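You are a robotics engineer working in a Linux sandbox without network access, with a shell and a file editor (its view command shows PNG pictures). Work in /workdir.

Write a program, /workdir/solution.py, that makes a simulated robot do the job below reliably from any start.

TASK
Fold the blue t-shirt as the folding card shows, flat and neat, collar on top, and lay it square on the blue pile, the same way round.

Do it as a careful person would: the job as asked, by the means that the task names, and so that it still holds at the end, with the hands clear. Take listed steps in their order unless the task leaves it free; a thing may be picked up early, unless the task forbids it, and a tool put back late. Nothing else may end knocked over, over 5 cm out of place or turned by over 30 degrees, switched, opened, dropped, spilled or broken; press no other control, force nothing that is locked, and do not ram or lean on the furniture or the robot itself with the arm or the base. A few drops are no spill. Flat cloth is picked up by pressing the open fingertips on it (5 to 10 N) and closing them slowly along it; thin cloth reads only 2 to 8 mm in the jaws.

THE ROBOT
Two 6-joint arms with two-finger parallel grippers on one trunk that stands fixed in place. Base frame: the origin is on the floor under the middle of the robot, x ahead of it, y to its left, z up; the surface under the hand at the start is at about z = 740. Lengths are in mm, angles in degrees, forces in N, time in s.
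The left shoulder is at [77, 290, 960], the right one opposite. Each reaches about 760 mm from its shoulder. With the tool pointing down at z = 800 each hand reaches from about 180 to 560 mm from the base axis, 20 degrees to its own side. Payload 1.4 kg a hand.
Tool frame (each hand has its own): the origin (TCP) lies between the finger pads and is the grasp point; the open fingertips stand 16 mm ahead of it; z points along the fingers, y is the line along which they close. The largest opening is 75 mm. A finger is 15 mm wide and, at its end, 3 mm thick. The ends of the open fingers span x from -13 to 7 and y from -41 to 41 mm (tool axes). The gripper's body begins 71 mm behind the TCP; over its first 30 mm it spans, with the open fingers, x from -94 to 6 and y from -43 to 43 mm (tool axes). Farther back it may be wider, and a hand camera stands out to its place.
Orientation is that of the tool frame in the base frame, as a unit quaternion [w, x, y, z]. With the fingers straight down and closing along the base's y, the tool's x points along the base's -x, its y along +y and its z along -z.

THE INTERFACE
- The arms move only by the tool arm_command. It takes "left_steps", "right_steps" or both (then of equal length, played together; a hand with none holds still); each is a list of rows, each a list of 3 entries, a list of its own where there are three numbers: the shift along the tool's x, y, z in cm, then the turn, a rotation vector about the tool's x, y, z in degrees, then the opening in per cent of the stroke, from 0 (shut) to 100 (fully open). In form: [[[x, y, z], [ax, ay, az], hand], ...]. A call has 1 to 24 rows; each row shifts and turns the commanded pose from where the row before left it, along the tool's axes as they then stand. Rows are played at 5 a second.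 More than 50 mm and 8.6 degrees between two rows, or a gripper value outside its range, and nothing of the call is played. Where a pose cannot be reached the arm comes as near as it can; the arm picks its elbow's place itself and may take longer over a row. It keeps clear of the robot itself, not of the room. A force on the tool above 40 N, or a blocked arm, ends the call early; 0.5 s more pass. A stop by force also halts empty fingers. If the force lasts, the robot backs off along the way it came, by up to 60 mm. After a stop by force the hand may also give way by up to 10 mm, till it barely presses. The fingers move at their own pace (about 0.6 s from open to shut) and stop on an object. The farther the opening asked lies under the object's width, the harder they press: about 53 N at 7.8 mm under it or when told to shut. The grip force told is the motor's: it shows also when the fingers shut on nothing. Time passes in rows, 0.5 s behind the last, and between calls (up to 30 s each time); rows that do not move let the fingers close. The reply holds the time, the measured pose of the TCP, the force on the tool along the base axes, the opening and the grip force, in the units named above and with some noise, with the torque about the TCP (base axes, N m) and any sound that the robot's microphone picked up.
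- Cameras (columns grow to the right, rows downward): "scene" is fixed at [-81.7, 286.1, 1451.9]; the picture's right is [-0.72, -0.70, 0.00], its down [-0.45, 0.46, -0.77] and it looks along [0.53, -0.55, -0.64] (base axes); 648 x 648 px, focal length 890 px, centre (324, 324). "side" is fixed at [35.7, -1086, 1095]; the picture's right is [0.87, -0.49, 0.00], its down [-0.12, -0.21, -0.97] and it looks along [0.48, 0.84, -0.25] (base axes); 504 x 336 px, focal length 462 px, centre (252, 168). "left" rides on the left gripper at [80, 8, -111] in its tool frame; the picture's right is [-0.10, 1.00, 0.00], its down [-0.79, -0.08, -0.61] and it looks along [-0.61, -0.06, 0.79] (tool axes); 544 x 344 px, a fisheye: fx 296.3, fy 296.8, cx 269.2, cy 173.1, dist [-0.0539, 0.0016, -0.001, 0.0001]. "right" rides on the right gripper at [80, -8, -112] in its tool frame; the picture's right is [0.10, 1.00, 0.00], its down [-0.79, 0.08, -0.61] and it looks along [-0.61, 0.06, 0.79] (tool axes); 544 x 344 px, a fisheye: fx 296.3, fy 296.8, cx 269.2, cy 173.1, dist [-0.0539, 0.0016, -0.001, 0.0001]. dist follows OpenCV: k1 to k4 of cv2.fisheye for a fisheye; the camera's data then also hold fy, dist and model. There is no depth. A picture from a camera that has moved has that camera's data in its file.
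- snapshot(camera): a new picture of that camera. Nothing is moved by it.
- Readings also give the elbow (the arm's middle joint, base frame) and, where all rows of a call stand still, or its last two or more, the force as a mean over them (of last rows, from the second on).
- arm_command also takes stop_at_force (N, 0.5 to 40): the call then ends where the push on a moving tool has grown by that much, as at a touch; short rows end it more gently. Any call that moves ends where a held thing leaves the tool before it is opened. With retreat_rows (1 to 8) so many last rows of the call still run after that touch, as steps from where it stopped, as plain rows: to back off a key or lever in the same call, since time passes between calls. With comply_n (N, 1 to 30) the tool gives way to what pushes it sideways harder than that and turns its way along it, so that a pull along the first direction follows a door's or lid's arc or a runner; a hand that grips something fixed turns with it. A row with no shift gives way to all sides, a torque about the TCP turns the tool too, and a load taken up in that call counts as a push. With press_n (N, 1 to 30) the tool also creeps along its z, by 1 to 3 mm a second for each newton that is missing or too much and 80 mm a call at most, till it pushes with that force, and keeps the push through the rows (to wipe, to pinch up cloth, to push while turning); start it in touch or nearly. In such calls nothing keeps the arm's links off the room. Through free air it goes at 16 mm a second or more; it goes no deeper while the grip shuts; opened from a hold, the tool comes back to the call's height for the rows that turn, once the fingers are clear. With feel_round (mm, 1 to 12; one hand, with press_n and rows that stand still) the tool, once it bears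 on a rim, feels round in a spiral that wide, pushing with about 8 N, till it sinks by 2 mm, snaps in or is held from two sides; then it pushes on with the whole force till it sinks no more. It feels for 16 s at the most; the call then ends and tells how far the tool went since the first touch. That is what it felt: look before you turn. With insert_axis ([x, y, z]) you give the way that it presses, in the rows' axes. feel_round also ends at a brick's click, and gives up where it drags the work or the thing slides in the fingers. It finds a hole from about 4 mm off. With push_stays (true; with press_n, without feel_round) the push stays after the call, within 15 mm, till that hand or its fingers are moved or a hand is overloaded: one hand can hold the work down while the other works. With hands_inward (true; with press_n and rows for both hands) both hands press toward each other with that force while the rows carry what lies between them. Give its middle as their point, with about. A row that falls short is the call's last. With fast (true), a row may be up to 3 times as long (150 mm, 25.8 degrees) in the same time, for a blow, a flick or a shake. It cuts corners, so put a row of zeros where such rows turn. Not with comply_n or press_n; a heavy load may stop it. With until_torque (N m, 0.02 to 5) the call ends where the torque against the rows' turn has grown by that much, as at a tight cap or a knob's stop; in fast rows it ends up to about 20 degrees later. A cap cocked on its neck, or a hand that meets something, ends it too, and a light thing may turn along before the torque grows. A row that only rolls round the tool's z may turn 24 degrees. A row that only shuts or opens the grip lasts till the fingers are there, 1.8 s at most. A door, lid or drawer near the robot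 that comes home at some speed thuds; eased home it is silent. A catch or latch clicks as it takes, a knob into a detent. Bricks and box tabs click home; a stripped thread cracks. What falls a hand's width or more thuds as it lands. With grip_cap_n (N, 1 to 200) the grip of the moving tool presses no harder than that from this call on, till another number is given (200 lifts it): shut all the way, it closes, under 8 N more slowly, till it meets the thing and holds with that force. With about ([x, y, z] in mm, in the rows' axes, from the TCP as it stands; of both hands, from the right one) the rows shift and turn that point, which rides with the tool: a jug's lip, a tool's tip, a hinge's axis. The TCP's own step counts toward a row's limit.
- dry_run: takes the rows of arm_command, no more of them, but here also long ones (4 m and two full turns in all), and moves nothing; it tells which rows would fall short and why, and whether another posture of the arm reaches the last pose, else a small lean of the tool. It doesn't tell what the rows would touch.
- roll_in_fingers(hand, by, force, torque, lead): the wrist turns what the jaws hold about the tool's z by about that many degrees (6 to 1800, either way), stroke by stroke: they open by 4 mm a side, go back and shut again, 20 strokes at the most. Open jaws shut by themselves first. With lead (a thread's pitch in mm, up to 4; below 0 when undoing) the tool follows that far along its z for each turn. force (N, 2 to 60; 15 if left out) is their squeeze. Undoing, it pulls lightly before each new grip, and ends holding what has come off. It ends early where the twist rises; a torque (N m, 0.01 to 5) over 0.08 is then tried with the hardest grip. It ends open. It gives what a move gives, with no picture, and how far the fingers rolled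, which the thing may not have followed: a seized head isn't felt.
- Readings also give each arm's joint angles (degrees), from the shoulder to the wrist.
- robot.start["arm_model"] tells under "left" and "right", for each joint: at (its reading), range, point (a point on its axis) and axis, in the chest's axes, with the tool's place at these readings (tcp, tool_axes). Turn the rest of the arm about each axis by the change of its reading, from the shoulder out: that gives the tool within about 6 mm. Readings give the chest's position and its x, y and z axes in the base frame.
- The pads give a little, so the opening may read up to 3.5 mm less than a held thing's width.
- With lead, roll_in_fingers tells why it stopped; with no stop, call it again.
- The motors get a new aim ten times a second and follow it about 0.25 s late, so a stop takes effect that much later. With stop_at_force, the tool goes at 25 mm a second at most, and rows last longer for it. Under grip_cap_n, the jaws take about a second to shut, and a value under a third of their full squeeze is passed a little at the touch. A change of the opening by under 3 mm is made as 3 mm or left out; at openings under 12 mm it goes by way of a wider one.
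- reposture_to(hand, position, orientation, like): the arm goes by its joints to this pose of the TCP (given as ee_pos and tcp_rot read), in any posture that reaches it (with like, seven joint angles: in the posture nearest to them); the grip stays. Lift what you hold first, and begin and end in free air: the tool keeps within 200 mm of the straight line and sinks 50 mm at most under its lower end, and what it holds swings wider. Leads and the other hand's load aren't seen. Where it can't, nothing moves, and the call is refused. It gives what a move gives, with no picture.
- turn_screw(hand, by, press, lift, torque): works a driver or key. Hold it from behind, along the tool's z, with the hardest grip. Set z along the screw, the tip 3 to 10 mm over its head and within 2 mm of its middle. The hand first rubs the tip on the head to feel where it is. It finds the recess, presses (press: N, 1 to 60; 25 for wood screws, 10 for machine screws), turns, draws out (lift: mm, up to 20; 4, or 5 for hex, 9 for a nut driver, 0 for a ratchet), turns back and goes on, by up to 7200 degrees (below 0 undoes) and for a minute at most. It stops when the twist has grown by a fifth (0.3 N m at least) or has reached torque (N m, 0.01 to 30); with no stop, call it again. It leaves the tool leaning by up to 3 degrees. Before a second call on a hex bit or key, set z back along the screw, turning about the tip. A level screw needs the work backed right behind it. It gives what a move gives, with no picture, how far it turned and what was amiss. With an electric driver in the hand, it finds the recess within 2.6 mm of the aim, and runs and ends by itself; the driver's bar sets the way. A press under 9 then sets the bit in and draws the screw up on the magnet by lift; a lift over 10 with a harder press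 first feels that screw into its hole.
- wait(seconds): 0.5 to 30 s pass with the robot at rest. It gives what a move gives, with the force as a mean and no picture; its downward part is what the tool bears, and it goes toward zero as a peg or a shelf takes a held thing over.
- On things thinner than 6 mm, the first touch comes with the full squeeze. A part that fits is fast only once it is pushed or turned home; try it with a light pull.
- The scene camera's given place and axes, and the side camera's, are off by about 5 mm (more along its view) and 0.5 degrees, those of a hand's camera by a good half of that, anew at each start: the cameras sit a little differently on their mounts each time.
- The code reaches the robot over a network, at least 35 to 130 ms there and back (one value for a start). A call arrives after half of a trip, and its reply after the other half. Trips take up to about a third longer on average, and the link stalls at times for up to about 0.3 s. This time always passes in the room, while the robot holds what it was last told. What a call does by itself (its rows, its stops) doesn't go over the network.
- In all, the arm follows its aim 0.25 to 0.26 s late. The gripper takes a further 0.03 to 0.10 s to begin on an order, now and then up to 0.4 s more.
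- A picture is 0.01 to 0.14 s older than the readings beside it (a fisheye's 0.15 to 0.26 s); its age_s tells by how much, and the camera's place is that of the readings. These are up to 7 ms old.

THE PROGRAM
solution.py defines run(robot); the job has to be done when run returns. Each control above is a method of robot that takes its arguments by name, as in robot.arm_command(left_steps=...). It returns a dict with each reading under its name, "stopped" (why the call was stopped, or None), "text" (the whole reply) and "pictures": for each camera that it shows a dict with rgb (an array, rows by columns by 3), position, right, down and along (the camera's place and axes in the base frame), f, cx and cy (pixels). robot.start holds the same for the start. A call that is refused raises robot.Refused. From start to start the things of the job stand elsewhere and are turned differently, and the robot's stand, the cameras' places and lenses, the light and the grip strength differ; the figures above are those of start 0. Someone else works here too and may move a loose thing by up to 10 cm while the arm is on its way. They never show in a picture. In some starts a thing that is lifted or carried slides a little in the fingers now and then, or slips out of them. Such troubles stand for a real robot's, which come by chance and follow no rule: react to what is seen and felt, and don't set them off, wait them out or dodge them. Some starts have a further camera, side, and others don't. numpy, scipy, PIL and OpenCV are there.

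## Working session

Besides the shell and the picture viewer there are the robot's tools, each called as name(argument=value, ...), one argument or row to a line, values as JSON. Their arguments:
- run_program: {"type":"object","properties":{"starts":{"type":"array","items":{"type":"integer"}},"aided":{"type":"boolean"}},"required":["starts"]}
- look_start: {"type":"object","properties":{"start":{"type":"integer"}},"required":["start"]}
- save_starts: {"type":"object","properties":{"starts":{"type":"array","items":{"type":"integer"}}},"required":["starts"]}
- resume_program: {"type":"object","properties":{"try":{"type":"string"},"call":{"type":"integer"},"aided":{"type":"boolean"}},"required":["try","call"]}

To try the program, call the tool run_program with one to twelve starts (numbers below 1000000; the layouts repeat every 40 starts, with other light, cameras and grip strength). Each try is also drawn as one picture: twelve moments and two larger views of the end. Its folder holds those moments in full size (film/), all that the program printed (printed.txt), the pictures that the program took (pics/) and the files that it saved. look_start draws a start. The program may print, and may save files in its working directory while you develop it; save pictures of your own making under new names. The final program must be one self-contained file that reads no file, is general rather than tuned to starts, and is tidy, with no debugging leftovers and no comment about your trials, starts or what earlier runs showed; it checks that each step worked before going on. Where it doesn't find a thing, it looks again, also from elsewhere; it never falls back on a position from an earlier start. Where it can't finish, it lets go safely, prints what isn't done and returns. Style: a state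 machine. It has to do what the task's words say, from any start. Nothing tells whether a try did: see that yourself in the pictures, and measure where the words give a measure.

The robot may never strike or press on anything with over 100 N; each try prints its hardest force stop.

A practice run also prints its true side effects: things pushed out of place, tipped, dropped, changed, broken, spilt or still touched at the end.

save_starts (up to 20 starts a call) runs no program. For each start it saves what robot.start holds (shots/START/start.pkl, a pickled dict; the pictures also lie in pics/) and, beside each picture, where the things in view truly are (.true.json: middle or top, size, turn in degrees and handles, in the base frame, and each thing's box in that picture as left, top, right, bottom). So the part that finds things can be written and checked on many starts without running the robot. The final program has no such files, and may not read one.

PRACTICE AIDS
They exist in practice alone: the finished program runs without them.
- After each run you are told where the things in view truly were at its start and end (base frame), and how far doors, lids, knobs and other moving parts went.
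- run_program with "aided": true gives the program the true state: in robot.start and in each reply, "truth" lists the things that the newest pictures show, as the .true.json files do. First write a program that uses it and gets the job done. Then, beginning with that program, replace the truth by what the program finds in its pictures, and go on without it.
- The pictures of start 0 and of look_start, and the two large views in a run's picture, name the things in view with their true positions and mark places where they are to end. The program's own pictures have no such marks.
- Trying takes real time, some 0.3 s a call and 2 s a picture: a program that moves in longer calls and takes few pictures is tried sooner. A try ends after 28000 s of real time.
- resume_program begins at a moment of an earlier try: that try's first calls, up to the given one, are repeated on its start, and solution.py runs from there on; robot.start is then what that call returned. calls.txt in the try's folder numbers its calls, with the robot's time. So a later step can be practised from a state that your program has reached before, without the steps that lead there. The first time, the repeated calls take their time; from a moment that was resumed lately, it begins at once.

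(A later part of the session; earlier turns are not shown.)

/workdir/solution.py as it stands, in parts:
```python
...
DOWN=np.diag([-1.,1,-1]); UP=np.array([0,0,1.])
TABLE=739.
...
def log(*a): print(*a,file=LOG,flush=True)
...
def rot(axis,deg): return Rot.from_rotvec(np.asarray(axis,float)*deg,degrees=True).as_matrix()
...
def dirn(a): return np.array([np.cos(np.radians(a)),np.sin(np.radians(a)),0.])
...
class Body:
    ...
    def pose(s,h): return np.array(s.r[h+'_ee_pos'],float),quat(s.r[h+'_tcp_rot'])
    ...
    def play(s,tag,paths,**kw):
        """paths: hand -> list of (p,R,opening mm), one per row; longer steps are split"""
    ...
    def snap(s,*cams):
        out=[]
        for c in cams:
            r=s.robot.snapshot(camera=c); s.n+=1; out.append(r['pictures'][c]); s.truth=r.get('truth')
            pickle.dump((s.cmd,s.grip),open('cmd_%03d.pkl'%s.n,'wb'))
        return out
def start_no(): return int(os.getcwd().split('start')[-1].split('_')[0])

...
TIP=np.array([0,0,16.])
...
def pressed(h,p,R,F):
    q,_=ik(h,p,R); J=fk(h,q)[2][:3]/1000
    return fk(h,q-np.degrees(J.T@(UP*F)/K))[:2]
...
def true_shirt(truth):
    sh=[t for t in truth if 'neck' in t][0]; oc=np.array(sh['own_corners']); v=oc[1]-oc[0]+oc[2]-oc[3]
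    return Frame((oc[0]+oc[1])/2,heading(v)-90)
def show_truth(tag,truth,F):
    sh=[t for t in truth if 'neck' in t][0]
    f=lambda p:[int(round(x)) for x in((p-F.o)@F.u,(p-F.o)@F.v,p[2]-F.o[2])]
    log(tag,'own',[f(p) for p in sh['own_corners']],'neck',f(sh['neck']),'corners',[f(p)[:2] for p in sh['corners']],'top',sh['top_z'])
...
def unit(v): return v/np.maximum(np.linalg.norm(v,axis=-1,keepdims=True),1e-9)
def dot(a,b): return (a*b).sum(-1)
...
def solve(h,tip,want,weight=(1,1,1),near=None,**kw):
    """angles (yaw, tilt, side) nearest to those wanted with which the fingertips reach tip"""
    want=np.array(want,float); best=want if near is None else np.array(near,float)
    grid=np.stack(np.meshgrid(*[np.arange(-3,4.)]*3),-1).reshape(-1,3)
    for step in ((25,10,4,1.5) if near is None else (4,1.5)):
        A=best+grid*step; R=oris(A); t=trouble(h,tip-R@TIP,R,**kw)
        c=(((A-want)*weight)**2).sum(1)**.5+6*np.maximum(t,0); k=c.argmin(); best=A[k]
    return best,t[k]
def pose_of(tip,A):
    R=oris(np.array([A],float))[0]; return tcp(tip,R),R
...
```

```bash
cd /workdir; cat > src/lib2.py <<'E'
from scipy.optimize import least_squares
from scipy.spatial import cKDTree
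HALF=[(0,166.5),(265,167),(251,206),(254,211),(341,256),(348,253),(378,208),(402,167),(418,125),(437,70),(451,54),(440,32),(435,0)]
SHIRT=np.array(HALF+[(a,-b) for a,b in HALF[-2::-1]],float)
class Outline:
    def __init__(s,poly):
        P=[];N=[]; poly=np.array(poly,float)
        for a,b in zip(poly,np.roll(poly,-1,0)):
            L=np.linalg.norm(b-a); n=max(1,int(L)); d=(b-a)/L
            P.append(a+((np.arange(n)+.5)/n)[:,None]*(b-a)); N.append(np.tile([-d[1],d[0]],(n,1)))
        s.P=np.vstack(P); s.N=np.vstack(N); s.tree=cKDTree(s.P)
FLAT=Outline(SHIRT)
def rays(c,uv):
    x=(uv[:,0]-c['cx'])/c['f']; y=(uv[:,1]-c['cy'])/c.get('fy',c['f'])
    if c.get('model')=='fisheye':
        rd=np.hypot(x,y)+1e-9; t=rd.copy(); k=c['dist']
        for _ in range(8): t2=t*t; t=rd/(1+t2*(k[0]+t2*(k[1]+t2*(k[2]+t2*k[3]))))
        d=np.stack([x/rd*np.sin(t),y/rd*np.sin(t),np.cos(t)],1)
    else: d=unit(np.stack([x,y,np.ones_like(x)],1))
    return d@np.array([c['right'],c['down'],c['along']])
def on_plane(o,d,z): return o+((z-o[2])/np.minimum(d[:,2],-1e-3))[:,None]*d
def edges(c):
    im=cv2.GaussianBlur(c['rgb'].astype(np.float32),(0,0),0.8)+4
    q=np.log(im[...,2]/im[...,0])
    blue=((q>0.2)&(im[...,2]>22)).astype(np.uint8); wood=((q<-0.55)&(im[...,0]>1.08*im[...,1])).astype(np.uint8)
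    ok=(cv2.dilate(blue,np.ones((7,7)))&cv2.dilate(wood,np.ones((7,7))))>0; d=im[...,2]-im[...,0]
    def loc(m):
        m=cv2.erode(m,np.ones((3,3))).astype(np.float32); return cv2.blur(d*m,(11,11))/(cv2.blur(m,(11,11))+1e-6)
    e=d-(loc(blue)+loc(wood))/2; pts=[]
    for ax in (0,1):
        a=e[:-1,:-1]; b=e[1:,:-1] if ax==0 else e[:-1,1:]
        i,j=np.nonzero((a*b<0)&ok[:-1,:-1]&(abs(a-b)>3)); t=a[i,j]/(a[i,j]-b[i,j])
        pts.append(np.stack([j+t*(ax==1),i+t*(ax==0)],1))
    return np.vstack(pts)
def local_shift(c,F,at,outline=FLAT,radius=70,z=3):
    """how far the cloth round the point at (u,v) appears shifted in this picture, in the base frame"""
    P=on_plane(np.array(c['position']),rays(c,edges(c)),TABLE+z)-F.o; Q=np.c_[P@F.u,P@F.v]-at
    Q=Q[np.linalg.norm(Q,axis=1)<radius+25]; x=np.zeros(3)
    if len(Q)<30: return np.zeros(3)
    move=lambda x:(Q-x[:2])@rot(UP,x[2])[:2,:2]+at
    for gate in (35,25,15,10,6):
        M=move(x); dist,i=outline.tree.query(M); k=(dist<gate)&(np.linalg.norm(M-at,axis=1)<radius)
        x=least_squares(lambda x:np.r_[dot(move(x)-outline.P[i],outline.N[i])[k]/6,x/[15,15,4]],x,loss='soft_l1').x
    log('   local',x,k.sum())
    return x[0]*F.u+x[1]*F.v
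def tip_of(b,h): p,R=b.pose(h); return p+R@TIP
def transit(b,tg,rise=0):
    """straight moves for the hands, the tool leaning as needed on the way; tg: hand -> (tip, angles, opening)"""
    paths={}
    n=max(max(np.linalg.norm(t-b.cmd[h][0]-b.cmd[h][1]@TIP)/45,np.abs(np.array(A)-angles(b.cmd[h][1])).max()/7) for h,(t,A,g) in tg.items()); n=int(np.ceil(n))
    for h,(t,A,g) in tg.items():
        t0=b.cmd[h][0]+b.cmd[h][1]@TIP; A0=angles(b.cmd[h][1]); path=[]; last=A0
        for k in range(1,n+1):
            s=k/n; tip=t0+s*(t-t0)+UP*rise*np.sin(np.pi*s); want=A0+s*(np.array(A)-A0)
            last,_=solve(h,tip,want,near=want); path.append((*pose_of(tip,last),g))
        paths[h]=path
    b.play('transit',paths)
def angles(R):
    a=Rot.from_matrix(R@DOWN).as_euler('ZXY',degrees=True); return np.array([a[0],-a[2],a[1]])
E
cat > src/e5.py <<'E'
PARK={'left':(np.array([300,330,900.]),(0,0,0),75),'right':(np.array([290,-310,900.]),(0,0,0),75)}
def pinch(b,F,G,P,outline=FLAT):
    """G: hand -> (edge point (u,v), inward direction in the base frame, wanted yaw)"""
    S={}; w=P['w']
    for h,(at,inw,yaw) in G.items():
        A,t=solve(h,F(*at,2)+inw*(P['ins']-w/2),(yaw,0,0),(2,1,8)); ax=dirn(A[0]+90); ax=ax*np.sign(ax@inw)
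        S[h]=[F(*at)+ax*P['ins'],ax,A]; log(h,A,t)
    mid=lambda h,g: S[h][0]-S[h][1]*(w/2-(w-g)/2*P['shift']+1)
    transit(b,{h:(mid(h,w)+UP*80,S[h][2],w) for h in S})
    b.play('hover',{h:[(*pose_of(mid(h,w)+UP*22,S[h][2]),w)]*2 for h in S})
    err={h:(tip_of(b,h)-mid(h,w))*[1,1,0] for h in S}; off={}
    for h in S: off[h]=local_shift(b.snap(h)[0],F,np.array(G[h][0]),outline); S[h][0]=S[h][0]+off[h]
    def at(h,g,z,f): return (*pressed(h,*pose_of(mid(h,g)-err[h]+UP*z,S[h][2]),f),g)
    b.play('down',{h:[at(h,w,14,0),at(h,w,3,0),at(h,w,3,P['F'])] for h in S})
    z={h:tip_of(b,h)[2]-TABLE for h in S}; log('   miss',[tip_of(b,h)-mid(h,w) for h in S])
    if P.get('pics'): b.snap(*S)
    b.play('close',{h:[at(h,g,z[h],P['F']) for g in np.linspace(w,0,P['nc']+1)[1:]]+[at(h,0,z[h],P['F'])] for h in S})
    b.snap(*S)
    return {h:dict(anchor=S[h][0],off=off[h],A=S[h][2],z=z[h],tip=tip_of(b,h)) for h in S}
def carry(b,F,H,goal,P,n=12):
    """goal: hand -> (tip, wanted angles)"""
    paths={};ends={}
    for h,(T,A1) in goal.items():
        p0=H[h]['tip']; A=H[h]['A']; d=np.linalg.norm((T-p0)[:2])/2; path=[]; last=A
        for a in np.linspace(0,1,n+1)[1:]:
            s=(1-np.cos(np.pi*a))/2; tip=p0+(T-p0)*s+UP*(P['k']*d*np.sin(np.pi*a))
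            last,t=solve(h,tip,A+a*(np.array(A1)-A),near=last); path.append((*pose_of(tip,last),0))
        paths[h]=path; ends[h]=(tip,last,unit((T-p0)*[1,1,0])); log('   end',h,last,t)
    b.play('fold',paths); log('   miss',[tip_of(b,h)-ends[h][0] for h in ends])
    if P.get('pics'): b.snap(*ends)
    paths={}
    for h,(tip,A,go) in ends.items():
        paths[h]=[(*pose_of(tip+go*a+UP*zz,solve(h,tip+go*a+UP*zz,A,near=A)[0]),g) for a,zz,g in P['rel']]
    b.play('release',paths)
def view(b,F,tag):
    transit(b,{'right':PARK['right'],'left':(F(90,0,215),solve('left',F(90,0,215),(F.ang,0,0))[0],75)})
    b.snap('left'); show_truth(tag,b.truth,F)
def mirror(p,a,c):
    d=unit(c-a); r=p-a; return a+2*(r@d)*d-r
def hem(b,F,sg,P,full):
    h='left' if sg>0 else 'right'; o='right' if sg>0 else 'left'
    transit(b,{o:PARK[o]})
    H=pinch(b,F,{h:((12,sg*166.5),-sg*F.v,F.ang)},P); off=H[h]['off']
    T=mirror(H[h]['anchor'],F(0,sg*93)+off,(F(400,sg*93) if full else F(P['apex'],sg*167))+off)
    carry(b,F,H,{h:(T+UP*P['hend'],(F.ang+(0 if full else sg*25),0,-sg*P['lean']))},P,7)
def sleeve(b,F,sg,P):
    h='left' if sg>0 else 'right'; o='right' if sg>0 else 'left'
    transit(b,{o:PARK[o]})
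    H=pinch(b,F,{h:((P['su'],sg*(209+(P['su']-251)*.52)),-sg*F.v,F.ang+sg*10)},P); off=H[h]['off']
    T=mirror(H[h]['anchor'],F(0,sg*93)+off,F(400,sg*93)+off)
    carry(b,F,H,{h:(T+UP*(P['hend']+3),(F.ang-sg*10,0,-sg*P['lean']))},P,12)
def run(robot):
    b=Body(robot); st=start_no(); F=true_shirt(robot.start['truth'])
    P=dict(w=32,ins=18,F=8,nc=5,k=.85,hend=10,pics=1,shift=1,lean=0,su=330,apex=300,first='hem',rel=((4,0,10),(10,0,22),(16,0,32),(24,6,32),(30,25,32),(30,70,32)))
    P.update({3:{},17:dict(w=24,ins=13),25:dict(w=40,ins=24),24:dict(lean=-25),28:dict(su=300),7:dict(F=13),
              11:dict(first='sleeve'),29:dict(first='sleeve',su=300,lean=-25)}[st])
    for sg in (-1,1):
        if P['first']=='hem':
            hem(b,F,sg,P,0)
            if sg<0: view(b,F,'hem')
            sleeve(b,F,sg,P)
        else:
            sleeve(b,F,sg,P); view(b,F,'sleeve'); break
        view(b,F,'side')
E
cat src/lib[012].py src/e5.py > solution.py
```

```text
(no output)
```

run_program(
  starts=[3,17,25,24,28,7,11,29],
  aided=true,
)

```text
start 3: the program ran to its end; ended at 60 s after 50 calls; force stops 0; side effects: none; picture: runs/008_start3/film.png
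truly, at the start (base frame, mm): blue t-shirt middle [425.0, 40.0, 742.0], its own corners (two of the hem, then the upper outer ends) [[196.0, -131.0, 742.0], [191.0, 202.0, 742.0], [534.0, 293.0, 742.0], [544.0, -210.0, 743.0]], the middle of its top edge [628.0, 43.0, 742.0], 100% lying open; folded blue t-shirt middle [378.0, -363.0, 792.0], turned -109.0 degrees; folded blue t-shirt middle [386.0, -370.0, 771.0], turned -107.0 degrees; folded blue t-shirt middle [382.0, -361.0, 750.0], turned -110.0 degrees
truly, at the end (base frame, mm): blue t-shirt middle [420.0, 47.0, 747.0], its own corners (two of the hem, then the upper outer ends) [[216.0, 6.0, 754.0], [192.0, 110.0, 748.0], [535.0, -4.0, 759.0], [521.0, 96.0, 756.0]], the middle of its top edge [622.0, 51.0, 742.0], 55% lying open; folded blue t-shirt middle [378.0, -363.0, 792.0], turned -109.0 degrees; folded blue t-shirt middle [386.0, -370.0, 771.0], turned -107.0 degrees; folded blue t-shirt middle [382.0, -361.0, 750.0], turned -110.0 degrees; folding card middle [693.0, -445.0, 873.0], turned -81.0 degrees

start 17: the program ran to its end; ended at 59 s after 50 calls; force stops 0; side effects: none; picture: runs/008_start17/film.png
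truly, at the start (base frame, mm): blue t-shirt middle [438.0, 39.0, 742.0], its own corners (two of the hem, then the upper outer ends) [[205.0, -126.0, 742.0], [208.0, 207.0, 742.0], [555.0, 290.0, 743.0], [550.0, -215.0, 743.0]], the middle of its top edge [641.0, 37.0, 742.0], 100% lying open; folded blue t-shirt middle [318.0, -428.0, 792.0], turned -90.0 degrees; folded blue t-shirt middle [331.0, -429.0, 771.0], turned -89.0 degrees; folded blue t-shirt middle [322.0, -426.0, 750.0], turned -92.0 degrees
truly, at the end (base frame, mm): blue t-shirt middle [433.0, 45.0, 748.0], its own corners (two of the hem, then the upper outer ends) [[210.0, -43.0, 747.0], [200.0, 106.0, 747.0], [538.0, -20.0, 761.0], [551.0, 74.0, 757.0]], the middle of its top edge [635.0, 56.0, 742.0], 52% lying open; folded blue t-shirt middle [318.0, -428.0, 792.0], turned -90.0 degrees; folded blue t-shirt middle [331.0, -429.0, 771.0], turned -89.0 degrees; folded blue t-shirt middle [322.0, -426.0, 750.0], turned -92.0 degrees; folding card middle [636.0, -526.0, 873.0], turned -73.0 degrees

start 25: the program ran to its end; ended at 59 s after 50 calls; force stops 0; side effects: none; picture: runs/008_start25/film.png
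truly, at the start (base frame, mm): blue t-shirt middle [444.0, 54.0, 742.0], its own corners (two of the hem, then the upper outer ends) [[211.0, -110.0, 742.0], [215.0, 223.0, 742.0], [559.0, 304.0, 741.0], [556.0, -200.0, 743.0]], the middle of its top edge [647.0, 52.0, 742.0], 100% lying open; folded blue t-shirt middle [330.0, -392.0, 792.0], turned -86.0 degrees; folded blue t-shirt middle [343.0, -389.0, 771.0], turned -85.0 degrees; folded blue t-shirt middle [337.0, -386.0, 750.0], turned -87.0 degrees
truly, at the end (base frame, mm): blue t-shirt middle [438.0, 54.0, 747.0], its own corners (two of the hem, then the upper outer ends) [[210.0, 1.0, 747.0], [245.0, 82.0, 755.0], [534.0, -6.0, 757.0], [548.0, 101.0, 758.0]], the middle of its top edge [640.0, 44.0, 742.0], 53% lying open; folded blue t-shirt middle [330.0, -392.0, 792.0], turned -86.0 degrees; folded blue t-shirt middle [343.0, -389.0, 771.0], turned -85.0 degrees; folded blue t-shirt middle [337.0, -386.0, 750.0], turned -87.0 degrees

start 24: the program ran to its end; ended at 60 s after 50 calls; force stops 0; side effects: none; picture: runs/008_start24/film.png
truly, at the start (base frame, mm): blue t-shirt middle [433.0, 17.0, 742.0], its own corners (two of the hem, then the upper outer ends) [[215.0, -166.0, 742.0], [190.0, 166.0, 742.0], [528.0, 278.0, 743.0], [567.0, -226.0, 743.0]], the middle of its top edge [635.0, 33.0, 742.0], 100% lying open; folded blue t-shirt middle [335.0, -365.0, 792.0], turned -71.0 degrees; folded blue t-shirt middle [346.0, -364.0, 771.0], turned -70.0 degrees; folded blue t-shirt middle [338.0, -359.0, 750.0], turned -72.0 degrees
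truly, at the end (base frame, mm): blue t-shirt middle [430.0, 19.0, 747.0], its own corners (two of the hem, then the upper outer ends) [[201.0, -88.0, 746.0], [240.0, 159.0, 750.0], [540.0, -36.0, 767.0], [506.0, 94.0, 757.0]], the middle of its top edge [629.0, 27.0, 742.0], 56% lying open; folded blue t-shirt middle [335.0, -365.0, 792.0], turned -71.0 degrees; folded blue t-shirt middle [346.0, -364.0, 771.0], turned -70.0 degrees; folded blue t-shirt middle [338.0, -359.0, 750.0], turned -72.0 degrees; folding card middle [708.0, -466.0, 873.0], turned -94.0 degrees

start 28: the program ran to its end; ended at 58 s after 50 calls; force stops 0; side effects: none; picture: runs/008_start28/film.png
truly, at the start (base frame, mm): blue t-shirt middle [426.0, 15.0, 742.0], its own corners (two of the hem, then the upper outer ends) [[203.0, -163.0, 742.0], [187.0, 170.0, 742.0], [528.0, 273.0, 743.0], [553.0, -231.0, 743.0]], the middle of its top edge [629.0, 25.0, 742.0], 100% lying open; folded blue t-shirt middle [316.0, -370.0, 792.0], turned -100.0 degrees; folded blue t-shirt middle [325.0, -380.0, 771.0], turned -98.0 degrees; folded blue t-shirt middle [320.0, -374.0, 750.0], turned -101.0 degrees
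truly, at the end (base frame, mm): blue t-shirt middle [416.0, 6.0, 748.0], its own corners (two of the hem, then the upper outer ends) [[221.0, -34.0, 759.0], [221.0, 163.0, 747.0], [488.0, 5.0, 769.0], [453.0, -8.0, 758.0]], the middle of its top edge [615.0, 21.0, 742.0], 62% lying open; folded blue t-shirt middle [316.0, -370.0, 792.0], turned -100.0 degrees; folded blue t-shirt middle [325.0, -380.0, 771.0], turned -98.0 degrees; folded blue t-shirt middle [320.0, -374.0, 750.0], turned -101.0 degrees; folding card middle [611.0, -513.0, 873.0], turned -92.0 degrees

start 7: the program ran to its end; ended at 57 s after 50 calls; force stops 0; side effects: none; picture: runs/008_start7/film.png
truly, at the start (base frame, mm): blue t-shirt middle [447.0, 48.0, 742.0], its own corners (two of the hem, then the upper outer ends) [[206.0, -104.0, 742.0], [226.0, 228.0, 742.0], [576.0, 294.0, 743.0], [547.0, -210.0, 743.0]], the middle of its top edge [650.0, 37.0, 742.0], 100% lying open; folded blue t-shirt middle [323.0, -371.0, 792.0], turned -87.0 degrees; folded blue t-shirt middle [336.0, -370.0, 771.0], turned -86.0 degrees; folded blue t-shirt middle [330.0, -367.0, 750.0], turned -89.0 degrees
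truly, at the end (base frame, mm): blue t-shirt middle [446.0, 41.0, 747.0], its own corners (two of the hem, then the upper outer ends) [[213.0, -25.0, 748.0], [265.0, 81.0, 770.0], [536.0, -31.0, 773.0], [544.0, 110.0, 752.0]], the middle of its top edge [648.0, 39.0, 742.0], 52% lying open; folded blue t-shirt middle [323.0, -371.0, 792.0], turned -87.0 degrees; folded blue t-shirt middle [336.0, -370.0, 771.0], turned -86.0 degrees; folded blue t-shirt middle [330.0, -367.0, 750.0], turned -89.0 degrees

start 11: the program ran to its end; ended at 17 s after 13 calls; force stops 0; side effects: none; picture: runs/008_start11/film.png
truly, at the start (base frame, mm): blue t-shirt middle [433.0, 81.0, 742.0], its own corners (two of the hem, then the upper outer ends) [[188.0, -65.0, 742.0], [217.0, 267.0, 742.0], [569.0, 323.0, 743.0], [525.0, -180.0, 742.0]], the middle of its top edge [635.0, 64.0, 742.0], 100% lying open; folded blue t-shirt middle [308.0, -431.0, 792.0], turned -90.0 degrees; folded blue t-shirt middle [321.0, -432.0, 771.0], turned -89.0 degrees; folded blue t-shirt middle [313.0, -429.0, 750.0], turned -91.0 degrees
truly, at the end (base frame, mm): blue t-shirt middle [443.0, 109.0, 745.0], its own corners (two of the hem, then the upper outer ends) [[205.0, 26.0, 748.0], [224.0, 264.0, 742.0], [575.0, 318.0, 741.0], [560.0, 113.0, 755.0]], the middle of its top edge [641.0, 68.0, 742.0], 80% lying open; folded blue t-shirt middle [308.0, -431.0, 792.0], turned -90.0 degrees; folded blue t-shirt middle [321.0, -432.0, 771.0], turned -89.0 degrees; folded blue t-shirt middle [313.0, -429.0, 750.0], turned -91.0 degrees; folding card middle [603.0, -519.0, 873.0], turned -91.0 degrees

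start 29: the program ran to its end; ended at 17 s after 13 calls; force stops 0; side effects: none; picture: runs/008_start29/film.png
truly, at the start (base frame, mm): blue t-shirt middle [461.0, 54.0, 742.0], its own corners (two of the hem, then the upper outer ends) [[244.0, -130.0, 742.0], [217.0, 202.0, 742.0], [555.0, 315.0, 743.0], [596.0, -188.0, 743.0]], the middle of its top edge [663.0, 70.0, 742.0], 100% lying open; folded blue t-shirt middle [315.0, -375.0, 792.0], turned -92.0 degrees; folded blue t-shirt middle [325.0, -378.0, 771.0], turned -91.0 degrees; folded blue t-shirt middle [319.0, -374.0, 750.0], turned -94.0 degrees
truly, at the end (base frame, mm): blue t-shirt middle [457.0, 84.0, 745.0], its own corners (two of the hem, then the upper outer ends) [[232.0, -13.0, 748.0], [224.0, 198.0, 742.0], [560.0, 303.0, 742.0], [538.0, 148.0, 760.0]], the middle of its top edge [662.0, 56.0, 742.0], 75% lying open; folded blue t-shirt middle [315.0, -375.0, 792.0], turned -92.0 degrees; folded blue t-shirt middle [325.0, -378.0, 771.0], turned -91.0 degrees; folded blue t-shirt middle [319.0, -374.0, 750.0], turned -94.0 degrees; folding card middle [660.0, -468.0, 873.0], turned -79.0 degrees
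```

```bash
cd /workdir; cat > tools/sum.sh <<'E'
for d in runs/$1_*; do echo "== $d $(grep -c '!reach' $d/log.txt) reach, $(grep -c 'stopped\|out of reach' $d/log.txt) short; gaps $(grep ' close ' $d/log.txt | grep -o ' g[0-9.]*' | tr -d '\n'); $(grep -o 't[0-9.]* real[0-9]*' $d/log.txt | tail -1)"; grep -h "$2" $d/log.txt | cut -c1-${3:-170}; done
E
bash tools/sum.sh 008 ' own '
```

```text
== runs/008_start11 0 reach, 0 short; gaps  g2.7; t16.6 real270
sleeve own [[9, -74, 9], [7, 164, 3], [352, 249, 2], [355, 43, 16]] neck [440, 5, 3] corners [[434, -85], [352, 249], [7, 164], [12, -105]] top 768.0
== runs/008_start17 0 reach, 0 short; gaps  g0.5 g2.3 g0.0 g1.6; t58.5 real499
hem own [[2, -172, 3], [-5, 159, 3], [340, 252, 3], [346, -252, 3]] neck [433, 1, 3] corners [[2, -172], [346, -252], [340, 252], [-5, 159]] top 748.0
side own [[5, -87, 8], [-4, 159, 3], [342, 250, 3], [341, 58, 26]] neck [428, 20, 3] corners [[5, -105], [448, -33], [332, 257], [-4, 159]] top 774.0
side own [[4, -83, 8], [-7, 65, 8], [332, -57, 22], [344, 37, 18]] neck [428, 20, 3] corners [[3, -102], [435, -51], [421, 94], [-1, 103]] top 767.0
== runs/008_start24 0 reach, 0 short; gaps  g0.0 g2.0 g0.0 g1.3; t59.3 real461
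hem own [[-4, -148, 3], [1, 158, 3], [336, 249, 2], [339, -254, 3]] neck [430, -2, 3] corners [[-4, -148], [339, -254], [336, 249], [1, 158]] top 755.0
side own [[-8, -85, 7], [1, 159, 3], [347, 244, 3], [315, 75, 18]] neck [427, -11, 3] corners [[-3, -105], [442, -65], [347, 244], [1, 159]] top 763.0
side own [[-8, -88, 7], [50, 156, 11], [334, -62, 28], [310, 71, 18]] neck [427, -6, 3] corners [[428, -75], [427, 77], [50, 156], [-4, -107]] top 770.0
== runs/008_start25 0 reach, 0 short; gaps  g0.0 g2.5 g2.2 g1.6; t58.9 real517
hem own [[4, -172, 3], [-3, 159, 3], [342, 250, 3], [345, -254, 3]] neck [433, -1, 3] corners [[4, -172], [345, -254], [342, 250], [-3, 159]] top 748.0
side own [[3, -65, 8], [1, 159, 3], [346, 241, 2], [341, 58, 13]] neck [432, -11, 3] corners [[0, -98], [428, -93], [346, 241], [1, 159]] top 768.0
side own [[-3, -56, 8], [32, 26, 16], [322, -60, 18], [335, 47, 19]] neck [427, -9, 3] corners [[423, -91], [425, 73], [-1, 83], [-6, -89]] top 771.0
== runs/008_start28 0 reach, 1 short; gaps  g1.6 g0.9 g0.0 g1.2; t57.5 real531
hem own [[29, -38, 20], [-6, 157, 3], [340, 250, 3], [323, -245, 3]] neck [430, -2, 3] corners [[2, -92], [399, -142], [329, 257], [-6, 157]] top 769.0
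side own [[29, -38, 20], [-6, 157, 3], [341, 249, 3], [264, -18, 19]] neck [427, -3, 3] corners [[2, -92], [424, -85], [341, 249], [-6, 157]] top 779.0
side own [[24, -39, 20], [34, 158, 8], [293, -13, 30], [257, -24, 19]] neck [420, -3, 3] corners [[419, -84], [435, 51], [34, 158], [-1, -92]] top 789.0
== runs/008_start29 0 reach, 0 short; gaps  g3.4; t16.4 real254
sleeve own [[-2, -49, 9], [7, 162, 3], [350, 239, 3], [316, 87, 21]] neck [432, -15, 3] corners [[0, -93], [445, -69], [350, 239], [7, 162]] top 763.0
== runs/008_start3 0 reach, 0 short; gaps  g1.2 g1.6 g0.0 g1.9; t60.1 real532
hem own [[33, -38, 17], [-2, 164, 3], [344, 251, 3], [332, -248, 3]] neck [433, -1, 3] corners [[4, -90], [390, -165], [334, 259], [-2, 164]] top 765.0
side own [[25, -39, 13], [-2, 164, 3], [345, 250, 3], [328, 60, 26]] neck [431, -3, 3] corners [[2, -90], [426, -82], [345, 250], [-2, 164]] top 773.0
side own [[22, -30, 15], [0, 75, 9], [341, -46, 20], [329, 55, 17]] neck [429, 8, 3] corners [[-1, -83], [426, -71], [425, 90], [-2, 103]] top 772.0
== runs/008_start7 0 reach, 0 short; gaps  g0.0 g1.9 g1.8 g3.3; t57.2 real478
hem own [[5, -167, 3], [-2, 161, 3], [343, 251, 3], [346, -252, 3]] neck [434, 0, 3] corners [[346, -252], [343, 251], [-2, 161], [5, -167]] top 749.0
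side own [[3, -89, 9], [6, 162, 3], [348, 243, 2], [332, 63, 12]] neck [434, -10, 3] corners [[4, -110], [430, -88], [348, 243], [6, 162]] top 768.0
side own [[2, -87, 9], [48, 22, 31], [325, -74, 34], [325, 67, 13]] neck [433, 2, 3] corners [[432, -77], [446, 57], [5, 67], [3, -109]] top 776.0
```

```bash
cd /workdir; ls; ls runs | tail -20; wc -l src/*.py tools/*; cat src/lib0.py
```

```text
pics
runs
shots
solution.py
src
start0
tools
v
005_start20
005_start24
005_start25
005_start28
005_start3
006_start0
006_start17
006_start3
007_start13
007_start19
007_start4
007_start6
008_start11
008_start17
008_start24
008_start25
008_start28
008_start29
008_start3
008_start7
   14 src/e1.py
   42 src/e2.py
   22 src/e3.py
   13 src/e4.py
   64 src/e5.py
  120 src/lib0.py
   41 src/lib1.py
   59 src/lib2.py
   28 tools/coll.py
   17 tools/coll2.py
   30 tools/common.py
   13 tools/k.py
   16 tools/mont.py
   29 tools/rows.py
    1 tools/sum.sh
   23 tools/survey.py
    9 tools/t1.py
   22 tools/t2.py
   60 tools/t3.py
   14 tools/t4.py
   28 tools/t5.py
  665 total
import numpy as np, time, os, sys, pickle, cv2
from scipy.spatial.transform import Rotation as Rot
np.set_printoptions(precision=1, suppress=True, linewidth=200)
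HANDS=('left','right')
DOWN=np.diag([-1.,1,-1]); UP=np.array([0,0,1.])
TABLE=739.
LOG=open('log.txt','a') if 'runs' in os.getcwd() else sys.stdout
def log(*a): print(*a,file=LOG,flush=True)
def quat(q): return Rot.from_quat([q[1],q[2],q[3],q[0]]).as_matrix()
def rot(axis,deg): return Rot.from_rotvec(np.asarray(axis,float)*deg,degrees=True).as_matrix()
def rotvec(R): return Rot.from_matrix(R).as_rotvec(degrees=True)
def ori(yaw,tilt=0,side=0): return rot(UP,yaw)@rot((1,0,0),side)@rot((0,1,0),-tilt)@DOWN
def heading(d): return np.degrees(np.arctan2(d[1],d[0]))
def dirn(a): return np.array([np.cos(np.radians(a)),np.sin(np.radians(a)),0.])
def wrap(a): return (a+180)%360-180
BASE={'left':np.array([60.,300,960]),'right':np.array([60.,-300,960])}
L1,L2,L3,L4,OFF=264.,252.3,74.,166.3,44.
def ik(h,p,R):
    """azimuth, shoulder, elbow, wrist pitch, wrist yaw, roll (deg), and the stretch of the arm in mm"""
    W=p-L4*R[:,2]-OFF*R[:,0]-BASE[h]; az=heading(W); e=dirn(az); n=np.cross(UP,e)
    z=R[:,2]; q5=np.degrees(np.arcsin(np.clip(z@n,-1,1))); pitch=np.arctan2(z@e,z[2])%(2*np.pi)
    r=W@e-20-L3*np.sin(pitch); v=W[2]-L3*np.cos(pitch); D=np.hypot(r,v)
    el=np.arccos(np.clip((D*D-L1*L1-L2*L2)/(2*L1*L2),-1,1))
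    q2=np.arctan2(r,v)-np.arctan2(L2*np.sin(el),L1+L2*np.cos(el))
    x0=np.cos(pitch)*e-np.sin(pitch)*UP; y0=np.cross(z,x0)
    q6=np.degrees(np.arctan2(R[:,0]@y0,R[:,0]@x0))
    q2,el,pitch=np.degrees([q2,el,pitch])
    return np.array([az,q2,el+13.76,pitch-q2-el-13.76,q5,q6]),D
def fk(h,q):
    az,q2,q3,q4,q5,q6=q; e=dirn(az); n=np.cross(UP,e)
    d=lambda a: np.sin(np.radians(a))*e+np.cos(np.radians(a))*UP
    S=BASE[h]+20*e; E=S+L1*d(q2); P=E+L2*d(q2+q3-13.76); pitch=q2+q3+q4
    W=P+L3*d(pitch); x0=d(pitch+90); z=np.cos(np.radians(q5))*d(pitch)+np.sin(np.radians(q5))*n
    x=rot(z,q6)@x0; R=np.stack([x,np.cross(z,x),z],1); p=W+L4*z+OFF*x
    ax=[UP,n,n,n,np.cross(d(pitch),n),z]; pts=[BASE[h],S,E,P,W,W]
    J=np.array([np.r_[np.cross(a,p-o),a] for a,o in zip(ax,pts)]).T
    return p,R,J,pts
def reach_ok(h,p,R,margin=0):
    q,D=ik(h,p,R)
    return D<508-margin and abs(q[3])<85 and abs(q[4])<85 and abs(q[5])<115 and q[2]<170
class Body:
    def __init__(s,robot):
        s.robot=robot; s.r=robot.start; s.t0=time.time(); s.log=[]; s.n=0
        s.cmd={h:s.pose(h) for h in HANDS}; s.grip={h:100. for h in HANDS}
    def pose(s,h): return np.array(s.r[h+'_ee_pos'],float),quat(s.r[h+'_tcp_rot'])
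    def note(s,tag,hands):
        r=s.r; s.n+=1
        s.log.append((tag,{h:s.cmd[h] for h in HANDS},{k:v for k,v in r.items() if k not in('pictures','text')}))
        out='#%d %s t%.1f real%.0f'%(s.n,tag,r['time_s'],time.time()-s.t0)
        for h in hands:
            p,R=s.pose(h); out+=' | %s %s e%s r%s F%s g%.1f'%(h[0],p.round(0),(p-s.cmd[h][0]).round(0),rotvec(R@s.cmd[h][1].T).round(0),np.round(r[h+'_ft_force']),r[h+'_finger_gap'])
        log(out.replace('. ',' ').replace('.]',']').replace('  ',' ').replace('  ',' '),r['stopped'] or '')
        extra=[l for l in r['text'].split('\n') if not l.startswith(('left_','right_','chest','time_s','left joints','right joints','stops so far'))]
        if extra and not r['stopped']: log('   ',extra)
        pickle.dump(s.log,open('log.pkl','wb')); pickle.dump((s.cmd,s.grip),open('cmd_%03d.pkl'%s.n,'wb'))
    def play(s,tag,paths,**kw):
        """paths: hand -> list of (p,R,opening mm), one per row; longer steps are split"""
        n=max(len(v) for v in paths.values()); paths={h:v+[v[-1]]*(n-len(v)) for h,v in paths.items()}
        rows={h:[] for h in paths}; poses={h:[] for h in paths}; at={h:s.cmd[h] for h in paths}
        lim=(145,25) if kw.get('fast') else (48,8.4)
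        for k in range(n):
            m=1
            for h in paths:
                p,R,g=paths[h][k]; m=max(m,np.linalg.norm(p-at[h][0])/lim[0],np.linalg.norm(rotvec(at[h][1].T@R))/lim[1])
            m=int(np.ceil(m))
            for h in paths:
                p,R,g=paths[h][k]; p0,R0=at[h]; rv=rotvec(R0.T@R)/m; dp=(p-p0)/m
                for i in range(m):
                    rows[h].append([(R0.T@dp/10).tolist(),rv.tolist(),float(np.clip(g/.75,0,100))]); R0=R0@rot(rv,1); p0=p0+dp; poses[h].append((p0,R0))
                    if not reach_ok(h,p0,R0,-6): log('   !reach',h,p0,*ik(h,p0,R0))
                at[h]=(np.array(p,float),R); s.grip[h]=g
        N=len(rows[next(iter(rows))]); per=int(np.ceil(N/np.ceil(N/24)))
        for i in range(0,N,per):
            s.r=s.robot.arm_command(**{h+'_steps':rows[h][i:i+per] for h in rows},**kw)
            for h in rows: s.cmd[h]=poses[h][i:i+per][-1]
            s.note(tag,paths)
        return s.r
    def snap(s,*cams):
        out=[]
        for c in cams:
            r=s.robot.snapshot(camera=c); s.n+=1; out.append(r['pictures'][c]); s.truth=r.get('truth')
            pickle.dump((s.cmd,s.grip),open('cmd_%03d.pkl'%s.n,'wb'))
        return out
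def start_no(): return int(os.getcwd().split('start')[-1].split('_')[0])

K=np.array([80,80,80,10,10,10.])
TIP=np.array([0,0,16.])
def tcp(tip,R): return np.asarray(tip,float)-R@TIP
def pressed(h,p,R,F):
    q,_=ik(h,p,R); J=fk(h,q)[2][:3]/1000
    return fk(h,q-np.degrees(J.T@(UP*F)/K))[:2]
def lean(h,tip,R,D=502):
    for a in np.arange(0,80,1.):
        n=np.cross(UP,dirn(heading(tip-BASE[h]))); Ra=rot(n,-a)@R
        q,d=ik(h,tcp(tip,Ra),Ra)
        if d<D and q[3]<84: break
    return tcp(tip,Ra),Ra
def slerp(A,B,t): return A@rot(rotvec(A.T@B),t)
def pinch_pose(h,tip,yaw,wyaw=1.,wtilt=1.):
    best=None
    for dy in range(-70,71,5):
        for t in range(0,47,2):
            R=ori(yaw+dy,t); q,D=ik(h,tcp(tip,R),R)
            if D<502 and abs(q[5])<110 and q[3]<84:
                c=wyaw*abs(dy)+wtilt*t
                if best is None or c<best[0]: best=(c,yaw+dy,t)
                break
    return best[1:] if best else None
class Frame:
    def __init__(s,o,ang): s.o=np.array([o[0],o[1],TABLE]); s.ang=ang; s.u=dirn(ang); s.v=dirn(ang+90)
    def __call__(s,u,v,z=0): return s.o+u*s.u+v*s.v+z*UP
def true_shirt(truth):
    sh=[t for t in truth if 'neck' in t][0]; oc=np.array(sh['own_corners']); v=oc[1]-oc[0]+oc[2]-oc[3]
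    return Frame((oc[0]+oc[1])/2,heading(v)-90)
def show_truth(tag,truth,F):
    sh=[t for t in truth if 'neck' in t][0]
    f=lambda p:[int(round(x)) for x in((p-F.o)@F.u,(p-F.o)@F.v,p[2]-F.o[2])]
    log(tag,'own',[f(p) for p in sh['own_corners']],'neck',f(sh['neck']),'corners',[f(p)[:2] for p in sh['corners']],'top',sh['top_z'])
def goto(b,tag,tg,n=1,**kw):
    return b.play(tag,{h:[v]*n for h,v in tg.items()},**kw)
```

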